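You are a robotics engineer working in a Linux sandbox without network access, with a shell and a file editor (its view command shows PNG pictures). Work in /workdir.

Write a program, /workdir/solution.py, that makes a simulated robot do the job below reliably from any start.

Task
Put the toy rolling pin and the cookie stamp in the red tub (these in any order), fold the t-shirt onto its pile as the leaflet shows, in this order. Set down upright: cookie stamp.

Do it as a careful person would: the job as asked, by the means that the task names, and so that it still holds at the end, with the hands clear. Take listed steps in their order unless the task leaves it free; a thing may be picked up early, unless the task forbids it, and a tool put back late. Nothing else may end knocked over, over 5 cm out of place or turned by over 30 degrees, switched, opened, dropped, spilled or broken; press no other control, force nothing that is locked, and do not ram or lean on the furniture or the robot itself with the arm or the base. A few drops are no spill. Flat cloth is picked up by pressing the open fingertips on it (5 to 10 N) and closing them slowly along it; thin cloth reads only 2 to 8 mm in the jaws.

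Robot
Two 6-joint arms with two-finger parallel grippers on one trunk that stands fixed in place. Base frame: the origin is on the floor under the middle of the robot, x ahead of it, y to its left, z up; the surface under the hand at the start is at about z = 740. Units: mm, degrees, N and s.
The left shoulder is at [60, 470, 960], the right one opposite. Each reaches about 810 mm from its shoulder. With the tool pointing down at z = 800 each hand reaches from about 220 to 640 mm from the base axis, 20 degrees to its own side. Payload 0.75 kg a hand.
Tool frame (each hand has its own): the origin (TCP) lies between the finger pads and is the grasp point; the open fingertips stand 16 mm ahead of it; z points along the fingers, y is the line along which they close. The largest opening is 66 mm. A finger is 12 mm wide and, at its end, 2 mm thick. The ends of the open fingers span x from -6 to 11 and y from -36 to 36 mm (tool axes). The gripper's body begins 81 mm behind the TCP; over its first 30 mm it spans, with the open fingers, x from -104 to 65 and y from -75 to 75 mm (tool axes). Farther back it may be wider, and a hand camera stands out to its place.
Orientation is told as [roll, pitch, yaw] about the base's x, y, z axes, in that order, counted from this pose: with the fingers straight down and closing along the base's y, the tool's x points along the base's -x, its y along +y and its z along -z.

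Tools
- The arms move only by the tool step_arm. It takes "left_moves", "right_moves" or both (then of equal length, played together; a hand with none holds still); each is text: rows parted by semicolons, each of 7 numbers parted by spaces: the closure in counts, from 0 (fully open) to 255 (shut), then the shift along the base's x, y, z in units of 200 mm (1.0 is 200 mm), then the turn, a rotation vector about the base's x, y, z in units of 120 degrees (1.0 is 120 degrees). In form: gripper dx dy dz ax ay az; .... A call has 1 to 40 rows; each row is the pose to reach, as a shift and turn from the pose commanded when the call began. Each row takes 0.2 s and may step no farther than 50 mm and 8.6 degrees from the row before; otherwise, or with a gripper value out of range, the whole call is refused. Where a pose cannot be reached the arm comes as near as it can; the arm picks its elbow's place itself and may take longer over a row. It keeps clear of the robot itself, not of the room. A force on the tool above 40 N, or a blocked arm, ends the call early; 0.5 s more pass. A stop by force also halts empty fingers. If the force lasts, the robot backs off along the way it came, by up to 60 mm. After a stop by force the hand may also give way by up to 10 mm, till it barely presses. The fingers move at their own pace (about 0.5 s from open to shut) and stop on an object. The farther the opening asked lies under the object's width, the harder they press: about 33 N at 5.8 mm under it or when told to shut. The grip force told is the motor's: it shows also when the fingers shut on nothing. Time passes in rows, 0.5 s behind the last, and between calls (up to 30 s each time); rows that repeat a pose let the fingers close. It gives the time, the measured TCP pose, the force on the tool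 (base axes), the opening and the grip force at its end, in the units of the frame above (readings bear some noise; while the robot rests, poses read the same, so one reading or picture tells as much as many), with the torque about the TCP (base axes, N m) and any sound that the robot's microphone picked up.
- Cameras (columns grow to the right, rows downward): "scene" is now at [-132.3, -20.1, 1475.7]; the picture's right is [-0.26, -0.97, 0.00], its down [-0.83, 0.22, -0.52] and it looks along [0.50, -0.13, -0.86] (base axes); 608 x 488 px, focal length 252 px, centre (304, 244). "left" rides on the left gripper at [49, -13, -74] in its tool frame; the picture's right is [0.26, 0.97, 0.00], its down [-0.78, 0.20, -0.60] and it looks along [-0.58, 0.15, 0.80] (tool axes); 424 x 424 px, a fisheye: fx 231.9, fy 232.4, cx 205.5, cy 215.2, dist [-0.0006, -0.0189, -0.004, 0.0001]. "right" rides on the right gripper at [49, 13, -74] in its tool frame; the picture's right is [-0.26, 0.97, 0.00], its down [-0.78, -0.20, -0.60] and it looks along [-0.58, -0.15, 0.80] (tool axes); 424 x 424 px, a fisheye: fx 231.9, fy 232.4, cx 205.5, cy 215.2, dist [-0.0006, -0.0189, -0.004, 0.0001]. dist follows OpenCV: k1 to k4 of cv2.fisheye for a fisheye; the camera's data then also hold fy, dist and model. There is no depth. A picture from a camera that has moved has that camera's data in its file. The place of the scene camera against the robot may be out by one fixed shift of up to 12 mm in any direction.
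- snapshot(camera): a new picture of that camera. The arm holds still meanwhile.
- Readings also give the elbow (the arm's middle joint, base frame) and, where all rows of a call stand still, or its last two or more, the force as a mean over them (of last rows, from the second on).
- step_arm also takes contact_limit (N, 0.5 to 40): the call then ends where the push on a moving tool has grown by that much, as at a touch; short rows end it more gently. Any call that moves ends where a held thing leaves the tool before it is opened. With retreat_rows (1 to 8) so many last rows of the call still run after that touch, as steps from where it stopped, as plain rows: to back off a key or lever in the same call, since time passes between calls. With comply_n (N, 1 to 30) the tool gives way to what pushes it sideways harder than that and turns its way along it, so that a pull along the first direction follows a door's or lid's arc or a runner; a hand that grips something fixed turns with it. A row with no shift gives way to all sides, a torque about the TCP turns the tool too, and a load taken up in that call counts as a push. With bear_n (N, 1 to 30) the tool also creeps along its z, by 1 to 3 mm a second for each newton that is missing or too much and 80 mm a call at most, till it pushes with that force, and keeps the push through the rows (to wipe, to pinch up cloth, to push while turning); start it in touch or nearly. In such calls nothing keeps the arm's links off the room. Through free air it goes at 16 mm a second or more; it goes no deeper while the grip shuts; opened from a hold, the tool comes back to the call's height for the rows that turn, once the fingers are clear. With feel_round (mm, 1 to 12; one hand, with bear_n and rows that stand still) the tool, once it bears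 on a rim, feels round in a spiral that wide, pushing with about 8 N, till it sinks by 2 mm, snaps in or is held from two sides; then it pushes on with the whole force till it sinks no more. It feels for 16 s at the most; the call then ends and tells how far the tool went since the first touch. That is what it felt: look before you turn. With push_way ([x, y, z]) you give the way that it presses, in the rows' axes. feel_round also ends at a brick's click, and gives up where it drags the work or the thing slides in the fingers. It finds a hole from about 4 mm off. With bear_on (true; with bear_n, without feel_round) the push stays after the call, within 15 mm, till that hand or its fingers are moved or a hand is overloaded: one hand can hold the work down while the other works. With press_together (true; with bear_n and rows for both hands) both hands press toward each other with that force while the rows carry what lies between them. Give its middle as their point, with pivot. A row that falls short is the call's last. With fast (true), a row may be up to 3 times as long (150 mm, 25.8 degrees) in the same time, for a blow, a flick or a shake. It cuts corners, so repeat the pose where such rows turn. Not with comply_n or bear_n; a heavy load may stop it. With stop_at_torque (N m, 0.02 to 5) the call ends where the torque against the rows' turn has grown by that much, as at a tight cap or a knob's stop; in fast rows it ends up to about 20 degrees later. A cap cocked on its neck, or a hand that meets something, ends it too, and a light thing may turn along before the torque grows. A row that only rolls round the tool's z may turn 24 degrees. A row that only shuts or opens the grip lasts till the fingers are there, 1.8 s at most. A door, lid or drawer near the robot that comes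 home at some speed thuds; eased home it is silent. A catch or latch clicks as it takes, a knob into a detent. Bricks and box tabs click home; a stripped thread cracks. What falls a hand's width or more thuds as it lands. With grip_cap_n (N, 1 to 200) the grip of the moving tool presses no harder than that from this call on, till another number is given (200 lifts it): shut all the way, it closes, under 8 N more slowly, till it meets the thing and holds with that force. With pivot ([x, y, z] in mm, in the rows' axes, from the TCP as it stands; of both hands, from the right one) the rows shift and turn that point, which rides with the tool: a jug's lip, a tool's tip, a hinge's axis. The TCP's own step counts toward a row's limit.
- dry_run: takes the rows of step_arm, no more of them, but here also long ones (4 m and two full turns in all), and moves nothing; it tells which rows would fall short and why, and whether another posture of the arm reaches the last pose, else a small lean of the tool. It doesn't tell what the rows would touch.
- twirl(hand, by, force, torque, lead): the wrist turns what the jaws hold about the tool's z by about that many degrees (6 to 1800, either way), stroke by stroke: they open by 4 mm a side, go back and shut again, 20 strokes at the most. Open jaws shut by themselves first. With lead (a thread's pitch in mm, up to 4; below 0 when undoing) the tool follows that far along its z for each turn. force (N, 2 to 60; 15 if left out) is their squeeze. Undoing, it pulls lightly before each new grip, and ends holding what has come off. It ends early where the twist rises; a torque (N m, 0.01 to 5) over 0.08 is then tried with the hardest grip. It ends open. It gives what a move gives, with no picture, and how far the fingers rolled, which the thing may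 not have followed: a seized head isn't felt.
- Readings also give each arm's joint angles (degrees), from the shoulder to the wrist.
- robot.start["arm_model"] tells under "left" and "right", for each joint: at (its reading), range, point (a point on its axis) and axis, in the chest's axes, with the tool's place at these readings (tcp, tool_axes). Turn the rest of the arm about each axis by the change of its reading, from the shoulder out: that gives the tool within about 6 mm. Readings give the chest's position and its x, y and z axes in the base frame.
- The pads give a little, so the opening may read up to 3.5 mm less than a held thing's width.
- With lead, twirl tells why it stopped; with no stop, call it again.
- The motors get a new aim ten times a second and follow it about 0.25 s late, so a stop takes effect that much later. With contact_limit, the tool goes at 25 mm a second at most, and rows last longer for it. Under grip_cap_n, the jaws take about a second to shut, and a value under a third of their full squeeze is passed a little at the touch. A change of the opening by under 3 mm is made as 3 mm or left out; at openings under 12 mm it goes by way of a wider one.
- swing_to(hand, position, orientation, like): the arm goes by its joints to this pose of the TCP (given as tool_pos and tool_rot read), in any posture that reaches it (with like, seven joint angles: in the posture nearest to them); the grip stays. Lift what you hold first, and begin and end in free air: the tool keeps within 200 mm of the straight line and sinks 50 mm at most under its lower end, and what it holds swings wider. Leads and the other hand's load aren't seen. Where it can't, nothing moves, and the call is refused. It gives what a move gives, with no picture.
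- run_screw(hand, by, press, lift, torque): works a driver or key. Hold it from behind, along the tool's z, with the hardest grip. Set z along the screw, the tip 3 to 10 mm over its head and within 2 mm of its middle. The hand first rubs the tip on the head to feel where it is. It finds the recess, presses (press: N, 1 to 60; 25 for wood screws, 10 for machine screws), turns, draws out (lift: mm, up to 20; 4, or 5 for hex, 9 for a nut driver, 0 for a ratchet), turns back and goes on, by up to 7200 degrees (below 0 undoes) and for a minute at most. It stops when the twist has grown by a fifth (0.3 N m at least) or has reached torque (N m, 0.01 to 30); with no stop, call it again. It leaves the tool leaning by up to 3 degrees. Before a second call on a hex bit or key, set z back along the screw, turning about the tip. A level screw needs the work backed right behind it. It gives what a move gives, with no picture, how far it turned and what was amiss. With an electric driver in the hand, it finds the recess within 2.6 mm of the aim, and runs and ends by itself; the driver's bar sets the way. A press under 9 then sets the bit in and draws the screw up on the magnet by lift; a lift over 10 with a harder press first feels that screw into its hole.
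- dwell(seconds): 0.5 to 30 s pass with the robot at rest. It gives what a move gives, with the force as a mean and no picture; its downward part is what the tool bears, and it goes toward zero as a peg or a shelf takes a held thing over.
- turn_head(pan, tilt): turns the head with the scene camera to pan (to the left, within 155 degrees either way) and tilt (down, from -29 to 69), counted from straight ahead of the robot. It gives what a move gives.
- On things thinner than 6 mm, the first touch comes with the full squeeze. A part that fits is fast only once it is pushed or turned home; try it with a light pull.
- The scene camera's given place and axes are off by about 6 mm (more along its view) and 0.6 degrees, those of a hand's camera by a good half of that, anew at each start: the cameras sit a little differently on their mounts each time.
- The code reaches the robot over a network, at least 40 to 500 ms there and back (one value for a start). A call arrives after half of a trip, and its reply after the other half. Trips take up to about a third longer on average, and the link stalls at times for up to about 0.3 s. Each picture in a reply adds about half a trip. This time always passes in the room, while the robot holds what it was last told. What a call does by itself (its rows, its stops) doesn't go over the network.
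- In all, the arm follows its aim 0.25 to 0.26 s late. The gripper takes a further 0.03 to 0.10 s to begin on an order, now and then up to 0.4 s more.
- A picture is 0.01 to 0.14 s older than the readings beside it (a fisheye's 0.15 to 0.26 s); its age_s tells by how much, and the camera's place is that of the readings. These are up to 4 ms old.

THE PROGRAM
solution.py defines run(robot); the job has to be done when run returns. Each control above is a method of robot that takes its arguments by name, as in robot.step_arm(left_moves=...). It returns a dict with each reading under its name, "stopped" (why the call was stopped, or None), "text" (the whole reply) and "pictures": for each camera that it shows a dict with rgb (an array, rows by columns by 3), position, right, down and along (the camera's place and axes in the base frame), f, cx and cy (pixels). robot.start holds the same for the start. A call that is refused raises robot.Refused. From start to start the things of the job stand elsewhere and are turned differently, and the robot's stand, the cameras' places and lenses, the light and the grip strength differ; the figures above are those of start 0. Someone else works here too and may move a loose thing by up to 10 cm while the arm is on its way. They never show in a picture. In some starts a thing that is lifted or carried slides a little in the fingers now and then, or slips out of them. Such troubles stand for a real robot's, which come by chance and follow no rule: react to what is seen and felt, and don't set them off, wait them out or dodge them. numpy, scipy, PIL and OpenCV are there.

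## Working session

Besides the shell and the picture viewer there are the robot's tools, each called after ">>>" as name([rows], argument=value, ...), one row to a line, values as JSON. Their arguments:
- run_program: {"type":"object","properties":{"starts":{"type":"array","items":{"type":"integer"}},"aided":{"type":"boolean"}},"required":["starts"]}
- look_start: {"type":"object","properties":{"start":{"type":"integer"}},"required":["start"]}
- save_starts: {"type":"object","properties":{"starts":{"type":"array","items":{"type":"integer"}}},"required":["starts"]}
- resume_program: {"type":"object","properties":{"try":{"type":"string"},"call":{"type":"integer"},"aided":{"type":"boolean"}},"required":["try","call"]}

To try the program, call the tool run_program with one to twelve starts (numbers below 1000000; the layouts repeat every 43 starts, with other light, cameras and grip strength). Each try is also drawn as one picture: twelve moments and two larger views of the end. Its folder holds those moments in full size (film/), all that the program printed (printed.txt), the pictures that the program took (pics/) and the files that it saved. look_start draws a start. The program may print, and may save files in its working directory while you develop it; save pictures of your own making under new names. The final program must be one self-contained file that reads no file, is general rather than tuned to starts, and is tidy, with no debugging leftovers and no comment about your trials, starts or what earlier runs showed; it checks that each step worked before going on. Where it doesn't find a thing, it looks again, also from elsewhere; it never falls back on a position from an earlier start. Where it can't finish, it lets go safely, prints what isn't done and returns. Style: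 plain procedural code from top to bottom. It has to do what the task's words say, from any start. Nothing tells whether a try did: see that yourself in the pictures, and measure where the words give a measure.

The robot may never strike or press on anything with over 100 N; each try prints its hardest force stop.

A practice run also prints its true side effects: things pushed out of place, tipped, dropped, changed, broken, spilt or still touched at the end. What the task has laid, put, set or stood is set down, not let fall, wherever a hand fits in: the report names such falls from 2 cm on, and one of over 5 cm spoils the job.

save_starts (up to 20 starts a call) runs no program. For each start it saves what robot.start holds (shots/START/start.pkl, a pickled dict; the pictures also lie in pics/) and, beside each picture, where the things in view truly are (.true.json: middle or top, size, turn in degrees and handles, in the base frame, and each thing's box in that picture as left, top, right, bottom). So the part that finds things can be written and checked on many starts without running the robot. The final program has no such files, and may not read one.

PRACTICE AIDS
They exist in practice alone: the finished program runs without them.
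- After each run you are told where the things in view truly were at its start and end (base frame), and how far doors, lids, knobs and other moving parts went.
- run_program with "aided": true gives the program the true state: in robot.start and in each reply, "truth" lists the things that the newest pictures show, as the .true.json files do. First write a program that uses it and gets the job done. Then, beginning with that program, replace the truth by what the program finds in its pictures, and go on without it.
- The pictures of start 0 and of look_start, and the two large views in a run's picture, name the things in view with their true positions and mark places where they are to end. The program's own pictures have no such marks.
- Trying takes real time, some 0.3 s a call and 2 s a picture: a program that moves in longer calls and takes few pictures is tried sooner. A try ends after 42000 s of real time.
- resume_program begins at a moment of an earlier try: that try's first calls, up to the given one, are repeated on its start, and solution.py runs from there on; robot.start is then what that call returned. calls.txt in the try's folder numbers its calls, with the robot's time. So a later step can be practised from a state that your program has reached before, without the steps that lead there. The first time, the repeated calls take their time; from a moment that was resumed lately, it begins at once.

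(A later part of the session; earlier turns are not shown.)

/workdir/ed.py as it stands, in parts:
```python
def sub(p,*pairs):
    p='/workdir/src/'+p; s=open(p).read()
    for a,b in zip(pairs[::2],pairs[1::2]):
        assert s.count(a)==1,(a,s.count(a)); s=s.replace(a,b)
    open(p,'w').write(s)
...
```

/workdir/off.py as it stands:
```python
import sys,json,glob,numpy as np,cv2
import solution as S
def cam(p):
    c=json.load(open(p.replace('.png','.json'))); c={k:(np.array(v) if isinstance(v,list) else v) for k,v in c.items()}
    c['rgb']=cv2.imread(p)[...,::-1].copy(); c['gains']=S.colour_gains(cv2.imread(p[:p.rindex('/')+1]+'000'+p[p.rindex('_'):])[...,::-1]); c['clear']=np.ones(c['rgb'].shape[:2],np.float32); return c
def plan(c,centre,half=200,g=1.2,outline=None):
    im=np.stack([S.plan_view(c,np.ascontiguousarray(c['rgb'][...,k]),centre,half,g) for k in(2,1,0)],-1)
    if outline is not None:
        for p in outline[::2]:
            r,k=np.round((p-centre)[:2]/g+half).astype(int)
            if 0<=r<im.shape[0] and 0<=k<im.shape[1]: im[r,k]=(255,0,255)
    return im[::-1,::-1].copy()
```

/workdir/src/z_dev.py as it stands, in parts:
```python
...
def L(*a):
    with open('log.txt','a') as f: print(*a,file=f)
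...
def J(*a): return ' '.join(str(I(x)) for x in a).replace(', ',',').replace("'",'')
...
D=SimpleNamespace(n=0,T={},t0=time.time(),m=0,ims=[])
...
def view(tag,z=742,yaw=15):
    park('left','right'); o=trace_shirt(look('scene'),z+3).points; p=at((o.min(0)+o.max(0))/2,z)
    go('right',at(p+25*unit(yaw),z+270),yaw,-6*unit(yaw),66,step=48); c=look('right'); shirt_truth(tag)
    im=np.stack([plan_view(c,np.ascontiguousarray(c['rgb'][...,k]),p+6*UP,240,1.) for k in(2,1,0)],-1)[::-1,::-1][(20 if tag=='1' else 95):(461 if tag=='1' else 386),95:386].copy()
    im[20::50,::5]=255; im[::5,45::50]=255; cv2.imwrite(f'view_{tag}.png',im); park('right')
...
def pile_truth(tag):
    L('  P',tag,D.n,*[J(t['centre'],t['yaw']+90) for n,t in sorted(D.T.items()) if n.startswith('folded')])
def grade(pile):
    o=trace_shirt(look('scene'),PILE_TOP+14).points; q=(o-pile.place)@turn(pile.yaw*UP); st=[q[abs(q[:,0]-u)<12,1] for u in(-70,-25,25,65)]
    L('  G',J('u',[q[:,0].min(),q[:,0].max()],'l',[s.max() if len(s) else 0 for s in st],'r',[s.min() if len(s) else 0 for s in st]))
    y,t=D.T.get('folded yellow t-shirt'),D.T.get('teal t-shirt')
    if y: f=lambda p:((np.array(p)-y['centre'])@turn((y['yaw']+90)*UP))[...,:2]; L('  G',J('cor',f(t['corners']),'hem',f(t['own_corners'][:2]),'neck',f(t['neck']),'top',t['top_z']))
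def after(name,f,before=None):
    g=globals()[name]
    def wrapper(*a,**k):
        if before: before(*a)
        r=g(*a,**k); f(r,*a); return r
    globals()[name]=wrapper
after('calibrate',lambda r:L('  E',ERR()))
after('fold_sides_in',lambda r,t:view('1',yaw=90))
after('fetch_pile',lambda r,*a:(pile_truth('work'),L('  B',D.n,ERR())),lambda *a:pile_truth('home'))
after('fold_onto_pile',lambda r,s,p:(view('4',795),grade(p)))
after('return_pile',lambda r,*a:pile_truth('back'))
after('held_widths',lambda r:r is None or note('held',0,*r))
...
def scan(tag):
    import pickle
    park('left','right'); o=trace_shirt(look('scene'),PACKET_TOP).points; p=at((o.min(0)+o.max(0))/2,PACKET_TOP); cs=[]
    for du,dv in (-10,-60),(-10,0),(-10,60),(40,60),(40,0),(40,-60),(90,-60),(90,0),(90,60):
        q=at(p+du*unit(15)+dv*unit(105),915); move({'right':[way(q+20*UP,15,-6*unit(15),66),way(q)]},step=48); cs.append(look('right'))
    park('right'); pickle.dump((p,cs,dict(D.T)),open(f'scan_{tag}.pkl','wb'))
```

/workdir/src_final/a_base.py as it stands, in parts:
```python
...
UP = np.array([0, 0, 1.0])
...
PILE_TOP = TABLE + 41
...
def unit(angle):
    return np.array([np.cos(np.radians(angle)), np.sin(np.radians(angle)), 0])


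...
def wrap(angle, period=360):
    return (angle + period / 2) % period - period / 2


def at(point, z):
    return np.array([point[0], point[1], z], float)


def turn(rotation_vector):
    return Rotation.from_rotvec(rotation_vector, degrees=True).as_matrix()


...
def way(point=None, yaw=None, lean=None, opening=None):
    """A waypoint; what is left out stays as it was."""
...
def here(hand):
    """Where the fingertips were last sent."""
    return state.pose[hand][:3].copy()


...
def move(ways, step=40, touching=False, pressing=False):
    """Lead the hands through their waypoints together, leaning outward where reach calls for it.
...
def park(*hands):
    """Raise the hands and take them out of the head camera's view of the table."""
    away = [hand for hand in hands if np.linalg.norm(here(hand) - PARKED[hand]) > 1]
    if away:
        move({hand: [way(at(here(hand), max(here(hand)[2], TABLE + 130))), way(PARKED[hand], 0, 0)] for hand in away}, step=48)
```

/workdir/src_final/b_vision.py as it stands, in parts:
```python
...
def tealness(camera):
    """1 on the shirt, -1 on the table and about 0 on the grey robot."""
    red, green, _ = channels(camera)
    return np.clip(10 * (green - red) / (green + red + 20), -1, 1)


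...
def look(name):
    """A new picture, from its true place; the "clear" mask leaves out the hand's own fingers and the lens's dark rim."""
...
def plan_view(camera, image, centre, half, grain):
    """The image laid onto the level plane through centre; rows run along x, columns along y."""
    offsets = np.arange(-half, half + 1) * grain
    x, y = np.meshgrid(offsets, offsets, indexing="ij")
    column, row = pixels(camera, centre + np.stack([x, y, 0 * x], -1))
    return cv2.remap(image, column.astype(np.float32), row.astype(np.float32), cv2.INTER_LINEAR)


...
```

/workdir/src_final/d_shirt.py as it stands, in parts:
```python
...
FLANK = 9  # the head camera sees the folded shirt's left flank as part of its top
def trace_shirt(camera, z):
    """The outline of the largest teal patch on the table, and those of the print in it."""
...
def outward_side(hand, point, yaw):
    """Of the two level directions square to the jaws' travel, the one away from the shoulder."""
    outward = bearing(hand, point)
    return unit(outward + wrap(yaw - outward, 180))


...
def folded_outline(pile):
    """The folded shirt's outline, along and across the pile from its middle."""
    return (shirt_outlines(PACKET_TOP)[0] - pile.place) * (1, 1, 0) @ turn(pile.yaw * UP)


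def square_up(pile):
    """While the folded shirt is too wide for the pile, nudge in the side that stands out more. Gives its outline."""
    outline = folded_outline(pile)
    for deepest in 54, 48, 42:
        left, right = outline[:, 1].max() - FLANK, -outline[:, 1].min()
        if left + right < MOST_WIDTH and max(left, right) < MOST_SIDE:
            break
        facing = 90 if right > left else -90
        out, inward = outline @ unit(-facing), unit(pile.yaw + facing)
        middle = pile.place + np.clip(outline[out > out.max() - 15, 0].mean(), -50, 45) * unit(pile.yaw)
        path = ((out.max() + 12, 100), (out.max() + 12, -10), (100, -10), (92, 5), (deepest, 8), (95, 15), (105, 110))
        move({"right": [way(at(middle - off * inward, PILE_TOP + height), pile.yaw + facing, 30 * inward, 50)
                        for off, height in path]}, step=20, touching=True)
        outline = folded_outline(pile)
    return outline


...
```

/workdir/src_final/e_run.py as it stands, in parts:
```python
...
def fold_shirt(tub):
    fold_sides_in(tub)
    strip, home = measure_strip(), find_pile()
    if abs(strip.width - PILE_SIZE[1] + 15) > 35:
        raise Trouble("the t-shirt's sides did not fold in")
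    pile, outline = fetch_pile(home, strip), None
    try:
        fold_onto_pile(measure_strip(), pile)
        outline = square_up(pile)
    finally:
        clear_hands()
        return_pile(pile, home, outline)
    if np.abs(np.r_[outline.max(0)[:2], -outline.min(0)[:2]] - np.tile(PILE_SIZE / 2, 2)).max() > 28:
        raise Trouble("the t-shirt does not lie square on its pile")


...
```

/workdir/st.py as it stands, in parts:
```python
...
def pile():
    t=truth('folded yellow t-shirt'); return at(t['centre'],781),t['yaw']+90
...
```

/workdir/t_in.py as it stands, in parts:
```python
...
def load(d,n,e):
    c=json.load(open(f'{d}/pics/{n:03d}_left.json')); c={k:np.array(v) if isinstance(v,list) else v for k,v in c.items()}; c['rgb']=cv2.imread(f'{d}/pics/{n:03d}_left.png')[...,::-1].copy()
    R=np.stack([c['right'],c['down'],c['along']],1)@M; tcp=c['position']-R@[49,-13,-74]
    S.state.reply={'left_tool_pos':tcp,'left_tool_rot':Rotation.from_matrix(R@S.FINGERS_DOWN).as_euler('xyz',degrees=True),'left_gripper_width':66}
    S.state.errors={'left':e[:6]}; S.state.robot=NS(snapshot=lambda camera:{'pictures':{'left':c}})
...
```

View /workdir/v/a.png

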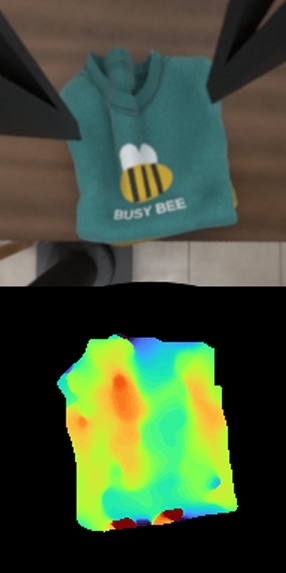

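```bash
cd /workdir && cat >> src/z_dev.py <<'E'
def hm_online(p,cs,g=3,half=45):
    zs=np.arange(785,840,1.); hp=[]
    for c in cs:
        l=np.log(c['rgb'].astype(np.float32).sum(2)+30); d=cv2.GaussianBlur(l,(0,0),.7)-cv2.GaussianBlur(l,(0,0),4)
        hp.append(d/np.sqrt(cv2.GaussianBlur(d*d,(0,0),4)+1e-5))
    g,half=1.5,90; cost=[]; cl=[cv2.erode(c['clear'],np.ones((9,9))) for c in cs]
    for z in zs:
        v=np.array([plan_view(c,h,at(p,z),half,g) for c,h in zip(cs,hp)]); m=np.array([plan_view(c,k,at(p,z),half,g)>.99 for c,k in zip(cs,cl)]); n=m.sum(0)
        cost.append(cv2.GaussianBlur((((v*m).sum(0)**2-(v*v*m).sum(0))/np.maximum(n*(n-1),2)).astype('f'),(0,0),4.5))
    h=cv2.medianBlur(zs[np.argmax(cost,0)].astype('f'),5); c=cs[1]
    teal=cv2.morphologyEx((plan_view(c,tealness(c),at(p,805),half,g)>.4).astype('u1'),cv2.MORPH_CLOSE,np.ones((41,41))); inner=cv2.erode(teal,np.ones((19,19)))>0
    h=cv2.GaussianBlur(h,(0,0),3); i=np.unravel_index((h*inner).argmax(),h.shape)
    return at(p+g*(np.r_[i,0]-half),h[i]),np.median(h[inner])
def top(tag):
    import pickle
    scan(tag); p,cs,_=pickle.load(open(f'scan_{tag}.pkl','rb')); pk,med=hm_online(p,cs); y=D.T['folded yellow t-shirt']; t=D.T['teal t-shirt']
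    f=lambda p:((np.array(p)-y['centre'])@turn((y['yaw']+90)*UP))[...,:2]
    L('  G',tag,J('peak',f(pk),pk[2],'med',med,'top',t['top_z'],'cor',f(t['corners']),'neck',f(t['neck']))); return pk
def PL():
    y=D.T['folded yellow t-shirt']; return SimpleNamespace(place=np.array(y['centre']),yaw=y['yaw']+90)
def spread(pt,yaw,o0=34,o1=66,z=12,drag=0,lean=10):
    pt=at(pt,PILE_TOP+z)
    move({'right':[way(pt+h*UP,yaw,lean*outward_side('right',pt,yaw),o0) for h in(100,45)]},step=45)
    move({'right':[way(pt+14*UP),way(pt-3*UP)]},step=10,touching=True)
    move({'right':[way(pt-3*UP+drag*s,opening=o0+s*(o1-o0)) for s in(.25,.5,.75,1,1)]},step=12,pressing=True)
    move({'right':[way(at(here('right'),PILE_TOP+h)) for h in(40,110)]},step=25,touching=True)
E
./mk.sh; for r in 114_start39 107_start265 107_start260 107_start268; do python3 oc.py $r; done | tee /tmp/oc.txt; i=0; while read r e _; do i=$((i+1)); echo "seterr($e); wake(); pk=top('a'); spread(pk,PL().yaw,20,20); pk=top('b'); spread(pk,PL().yaw); top('c')" > q/$i; done < /tmp/oc.txt
```

```text
114_start39 [-0.57,0.05,-0.07,2.32,-0.14,1.74,0.34,-0.35,-0.26,-0.4,-1.53,0.8,-10.69,-7.03] [ 6. -1. -3.]
107_start265 [-0.8,0.43,-0.15,2.23,-0.45,-3.49,-0.29,0.08,-0.46,0.69,0.14,-0.38,-2.46,5.89] [ 2. -1.  3.]
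107_start260 [-0.63,0.17,-0.1,2.41,1.57,0.48,-0.5,0.06,-0.51,2.92,0.09,-0.62,-25.44,11.68] [5. 4. 4.]
107_start268 [0.36,0.13,-0.06,-2.2,-0.3,-0.63,-0.18,0.01,-0.06,-0.41,0.05,-1.67,-5.67,4.26] [-1. -3.  0.]
```

>>> resume_program(try="114_start39", call=113, aided=true)

```text
start 39: the program ran to its end; ended at 352 s after 75 calls; force stops 0; side effects: kid pile was pushed out of place; picture: runs/123_start39/film.png
truly, at the start (base frame, mm): toy rolling pin middle [277.0, 60.0, 756.0], turned -106.0 degrees; kid tub top [455.0, 160.0, 744.0], turned -90.0 degrees; cookie stamp middle [389.0, 29.0, 771.0], turned -90.0 degrees; teal t-shirt middle [455.0, -190.0, 742.0], its own corners (two of the hem, then the upper outer ends) [[237.0, -57.0, 742.0], [264.0, -357.0, 743.0], [576.0, -410.0, 743.0], [536.0, 49.0, 743.0]], the middle of its top edge [634.0, -174.0, 742.0], 100% lying open; red tub middle [455.0, 160.0, 762.0], turned -90.0 degrees
truly, at the end (base frame, mm): toy rolling pin middle [453.0, 144.0, 760.0], turned 4.0 degrees; kid tub top [456.0, 154.0, 744.0], turned -91.0 degrees; cookie stamp middle [388.0, 174.0, 775.0], turned -79.0 degrees; teal t-shirt middle [354.0, -245.0, 796.0], its own corners (two of the hem, then the upper outer ends) [[429.0, -206.0, 791.0], [436.0, -248.0, 792.0], [401.0, -221.0, 800.0], [406.0, -267.0, 813.0]], the middle of its top edge [440.0, -204.0, 787.0], 25% lying open; hexagon cake middle [295.0, 560.0, 758.0], turned -90.0 degrees; jam tart middle [315.0, -765.0, 750.0], turned -90.0 degrees; chocolate brownie middle [405.0, -765.0, 751.0], turned -95.0 degrees; birthday candle middle [424.0, 620.0, 775.0], turned -90.0 degrees; hexagon cake middle [295.0, 650.0, 758.0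], turned -90.0 degrees; honey bun middle [315.0, -850.0, 752.0], turned -90.0 degrees; birthday candle middle [424.0, 670.0, 775.0], turned -90.0 degrees; low wooden block middle [400.0, 670.0, 753.0], turned -90.0 degrees; cake square middle [405.0, -850.0, 752.0], turned -86.0 degrees; t-shirt leaflet middle [655.0, -658.0, 873.0], turned -81.0 degrees; red tub middle [456.0, 154.0, 762.0], turned -91.0 degrees; white pastry box inner wall middle [390.0, -952.0, 741.0], turned to 0.0 degrees (shut 90.0, open 0.0)
truly, parts that move: white pastry box inner wall turns from 90 (shut) to 0 (open) degrees: 0 at the start, 0 to 0 on the way, 0 at the end; white pastry box wall top turns from 90 (shut) to 0 (open) degrees: -0 at the start, -0 to -0 on the way, -0 at the end
```

>>> resume_program(try="107_start265", call=102, aided=true)

```text
start 265: the program ran to its end; ended at 259 s after 75 calls; force stops 0; side effects: kid pile was pushed out of place; picture: runs/124_start265/film.png
truly, at the start (base frame, mm): toy rolling pin middle [317.0, 130.0, 756.0], turned -86.0 degrees; kid tub top [505.0, 210.0, 744.0], turned -90.0 degrees; cookie stamp middle [448.0, 100.0, 771.0], turned -117.0 degrees; teal t-shirt middle [505.0, -140.0, 742.0], its own corners (two of the hem, then the upper outer ends) [[287.0, -7.0, 742.0], [314.0, -307.0, 743.0], [626.0, -360.0, 743.0], [586.0, 99.0, 743.0]], the middle of its top edge [684.0, -124.0, 742.0], 100% lying open; red tub middle [505.0, 210.0, 762.0], turned -90.0 degrees
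truly, at the end (base frame, mm): toy rolling pin middle [491.0, 185.0, 760.0], turned 6.0 degrees; kid tub top [506.0, 201.0, 744.0], turned -91.0 degrees; cookie stamp middle [444.0, 222.0, 775.0], turned -108.0 degrees; teal t-shirt middle [369.0, -246.0, 795.0], its own corners (two of the hem, then the upper outer ends) [[448.0, -209.0, 785.0], [457.0, -267.0, 790.0], [428.0, -236.0, 801.0], [432.0, -265.0, 802.0]], the middle of its top edge [453.0, -198.0, 790.0], 27% lying open; jam tart middle [365.0, -715.0, 750.0], turned -90.0 degrees; hexagon cake middle [345.0, 610.0, 758.0], turned -90.0 degrees; chocolate brownie middle [455.0, -715.0, 751.0], turned -95.0 degrees; honey bun middle [365.0, -800.0, 752.0], turned -90.0 degrees; cake square middle [455.0, -800.0, 752.0], turned -86.0 degrees; hexagon cake middle [345.0, 700.0, 758.0], turned -90.0 degrees; red tub middle [506.0, 201.0, 762.0], turned -91.0 degrees; birthday candle middle [474.0, 720.0, 775.0], turned -90.0 degrees; low wooden block middle [450.0, 720.0, 753.0], turned -90.0 degrees; white pastry box inner wall middle [440.0, -902.0, 741.0], turned to 0.0 degrees (shut 90.0, open 0.0); white pastry box right front ear middle [334.0, -956.0, 741.0], turned to -0.0 degrees (shut 90.0, open 0.0); white pastry box wall top middle [440.0, -929.0, 741.0], turned to -0.0 degrees (shut 90.0, open 0.0)
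truly, parts that move: white pastry box inner wall turns from 90 (shut) to 0 (open) degrees: 0 at the start, 0 to 0 on the way, 0 at the end; white pastry box right front ear turns from 90 (shut) to 0 (open) degrees: -0 at the start, -0 to -0 on the way, -0 at the end; white pastry box wall top turns from 90 (shut) to 0 (open) degrees: -0 at the start, -0 to -0 on the way, -0 at the end; white pastry box front wall turns from 90 (shut) to 0 (open) degrees: -0 at the start, -0 to -0 on the way, -0 at the end
```

>>> resume_program(try="107_start260", call=116, aided=true)

```text
start 260: the program ran to its end; ended at 300 s after 75 calls; force stops 0; side effects: kid pile was pushed out of place; picture: runs/125_start260/film.png
truly, at the start (base frame, mm): toy rolling pin middle [322.0, 210.0, 756.0], turned -102.0 degrees; kid tub top [505.0, 210.0, 744.0], turned -90.0 degrees; cookie stamp middle [468.0, 77.0, 771.0], turned -90.0 degrees; teal t-shirt middle [505.0, -140.0, 742.0], its own corners (two of the hem, then the upper outer ends) [[287.0, -7.0, 742.0], [314.0, -307.0, 743.0], [626.0, -360.0, 743.0], [586.0, 99.0, 743.0]], the middle of its top edge [684.0, -124.0, 742.0], 100% lying open; red tub middle [505.0, 210.0, 762.0], turned -90.0 degrees; hexagon cake middle [345.0, 610.0, 758.0], turned -90.0 degrees; birthday candle middle [474.0, 670.0, 775.0], turned -90.0 degrees; folded yellow t-shirt middle [426.0, -462.0, 770.0], turned -85.0 degrees; folded pink t-shirt middle [431.0, -455.0, 750.0], turned -87.0 degrees
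truly, at the end (base frame, mm): toy rolling pin middle [500.0, 187.0, 760.0], turned 6.0 degrees; kid tub top [505.0, 202.0, 744.0], turned -90.0 degrees; cookie stamp middle [441.0, 219.0, 775.0], turned -77.0 degrees; teal t-shirt middle [359.0, -238.0, 796.0], its own corners (two of the hem, then the upper outer ends) [[400.0, -191.0, 789.0], [445.0, -260.0, 788.0], [368.0, -196.0, 796.0], [423.0, -270.0, 804.0]], the middle of its top edge [454.0, -205.0, 782.0], 27% lying open; jam tart middle [365.0, -715.0, 750.0], turned -90.0 degrees; hexagon cake middle [345.0, 610.0, 758.0], turned -90.0 degrees; chocolate brownie middle [455.0, -715.0, 751.0], turned -95.0 degrees; honey bun middle [365.0, -800.0, 752.0], turned -90.0 degrees; cake square middle [455.0, -800.0, 752.0], turned -86.0 degrees; hexagon cake middle [345.0, 700.0, 758.0], turned -90.0 degrees; birthday candle middle [474.0, 670.0, 775.0], turned -90.0 degrees; red tub middle [505.0, 202.0, 762.0], turned -90.0 degrees; birthday candle middle [474.0, 720.0, 775.0], turned -90.0 degrees; low wooden block middle [450.0, 720.0, 753.0], turned -90.0 degrees; white pastry box inner wall middle [440.0, -902.0, 741.0], turned to 0.0 degrees (shut 90.0, open 0.0); t-shirt leaflet middle [686.0, -630.0, 873.0], turned -95.0 degrees
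truly, parts that move: white pastry box inner wall turns from 90 (shut) to 0 (open) degrees: 0 at the start, 0 to 0 on the way, 0 at the end; white pastry box right front ear turns from 90 (shut) to 0 (open) degrees: -0 at the start, -0 to -0 on the way, -0 at the end; white pastry box wall top turns from 90 (shut) to 0 (open) degrees: -0 at the start, -0 to -0 on the way, -0 at the end; white pastry box front wall turns from 90 (shut) to 0 (open) degrees: -0 at the start, -0 to -0 on the way, -0 at the end
```

>>> resume_program(try="107_start268", call=117, aided=true)

```text
start 268: the program ran to its end; ended at 336 s after 75 calls; force stops 0; side effects: kid pile was pushed out of place; picture: runs/126_start268/film.png
truly, at the start (base frame, mm): toy rolling pin middle [327.0, 166.0, 756.0], turned 119.0 degrees; kid tub top [505.0, 160.0, 744.0], turned -90.0 degrees; cookie stamp middle [368.0, 19.0, 771.0], turned -51.0 degrees; teal t-shirt middle [505.0, -190.0, 742.0], its own corners (two of the hem, then the upper outer ends) [[287.0, -57.0, 742.0], [314.0, -357.0, 743.0], [626.0, -410.0, 743.0], [586.0, 49.0, 743.0]], the middle of its top edge [684.0, -174.0, 742.0], 100% lying open; red tub middle [505.0, 160.0, 762.0], turned -90.0 degrees
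truly, at the end (base frame, mm): toy rolling pin middle [513.0, 145.0, 760.0], turned -177.0 degrees; kid tub top [505.0, 157.0, 744.0], turned -90.0 degrees; cookie stamp middle [438.0, 177.0, 775.0], turned -33.0 degrees; teal t-shirt middle [362.0, -244.0, 795.0], its own corners (two of the hem, then the upper outer ends) [[421.0, -208.0, 786.0], [439.0, -250.0, 785.0], [404.0, -237.0, 792.0], [425.0, -280.0, 804.0]], the middle of its top edge [452.0, -206.0, 790.0], 25% lying open; hexagon cake middle [345.0, 560.0, 758.0], turned -90.0 degrees; jam tart middle [365.0, -765.0, 750.0], turned -90.0 degrees; hexagon cake middle [345.0, 650.0, 758.0], turned -90.0 degrees; chocolate brownie middle [455.0, -765.0, 751.0], turned -95.0 degrees; honey bun middle [365.0, -850.0, 752.0], turned -90.0 degrees; low wooden block middle [450.0, 670.0, 753.0], turned -90.0 degrees; cake square middle [455.0, -850.0, 752.0], turned -86.0 degrees; red tub middle [505.0, 157.0, 762.0], turned -90.0 degrees; white pastry box inner wall middle [440.0, -952.0, 741.0], turned to 0.0 degrees (shut 90.0, open 0.0); t-shirt leaflet middle [706.0, -704.0, 873.0], turned -86.0 degrees; folded yellow t-shirt middle [371.0, -246.0, 770.0], turned -72.0 degrees; folded pink t-shirt middle [375.0, -247.0, 750.0], turned -73.0 degrees
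truly, parts that move: white pastry box inner wall turns from 90 (shut) to 0 (open) degrees: 0 at the start, 0 to 0 on the way, 0 at the end
```

```bash
cd /workdir && for r in 123 124 125 126; do grep -hE "^  G|TROUBLE|!!" runs/${r}_*/log.txt | cut -c1-150; done; python3 hm.py 123 124 125 126 >/dev/null; python3 -c "
import cv2; a=cv2.imread('v/a.png'); cv2.imwrite('v/a.png',cv2.resize(a,None,fx=.8,fy=.8,interpolation=cv2.INTER_AREA))"
```

```text
  G a peak [64,-48] 826 med 809 top 829 cor [[-99,71],[-97,-85],[85,-54],[66,94]] neck [80,10]
  G b peak [13,-36] 818 med 809 top 819 cor [[-99,71],[-95,-85],[90,-48],[66,95]] neck [79,13]
  G c peak [31,-36] 817 med 808 top 818 cor [[-100,71],[-92,-84],[90,-45],[66,96]] neck [79,17]
  G a peak [-101,71] 838 med 809 top 825 cor [[-83,83],[-90,-76],[63,-87],[84,93]] neck [88,19]
  G b peak [31,-76] 824 med 809 top 825 cor [[-83,83],[-90,-76],[63,-87],[84,93]] neck [88,19]
  G c peak [-84,14] 829 med 808 top 819 cor [[-83,83],[-87,-78],[64,-81],[84,95]] neck [90,21]
  G a peak [-87,-52] 821 med 809 top 822 cor [[-100,76],[-98,-64],[83,-71],[80,86]] neck [82,4]
  G b peak [-88,-35] 823 med 809 top 819 cor [[-100,75],[-102,-67],[84,-71],[80,86]] neck [83,3]
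  G c peak [42,9] 819 med 808 top 819 cor [[-101,74],[-105,-68],[83,-72],[80,86]] neck [82,2]
  G a peak [39,14] 824 med 810 top 831 cor [[-79,88],[-92,-68],[93,-53],[87,73]] neck [87,10]
  G b peak [2,11] 817 med 808 top 821 cor [[-78,87],[-87,-72],[95,-56],[94,69]] neck [92,12]
  G c peak [28,20] 817 med 807 top 822 cor [[-78,86],[-90,-72],[95,-57],[87,75]] neck [89,13]
```

View /workdir/v/a.png

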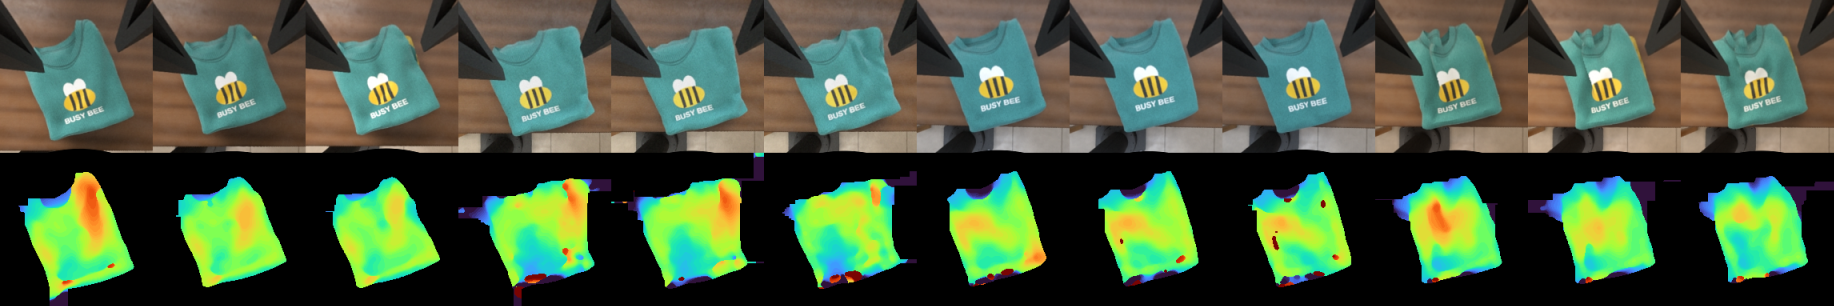

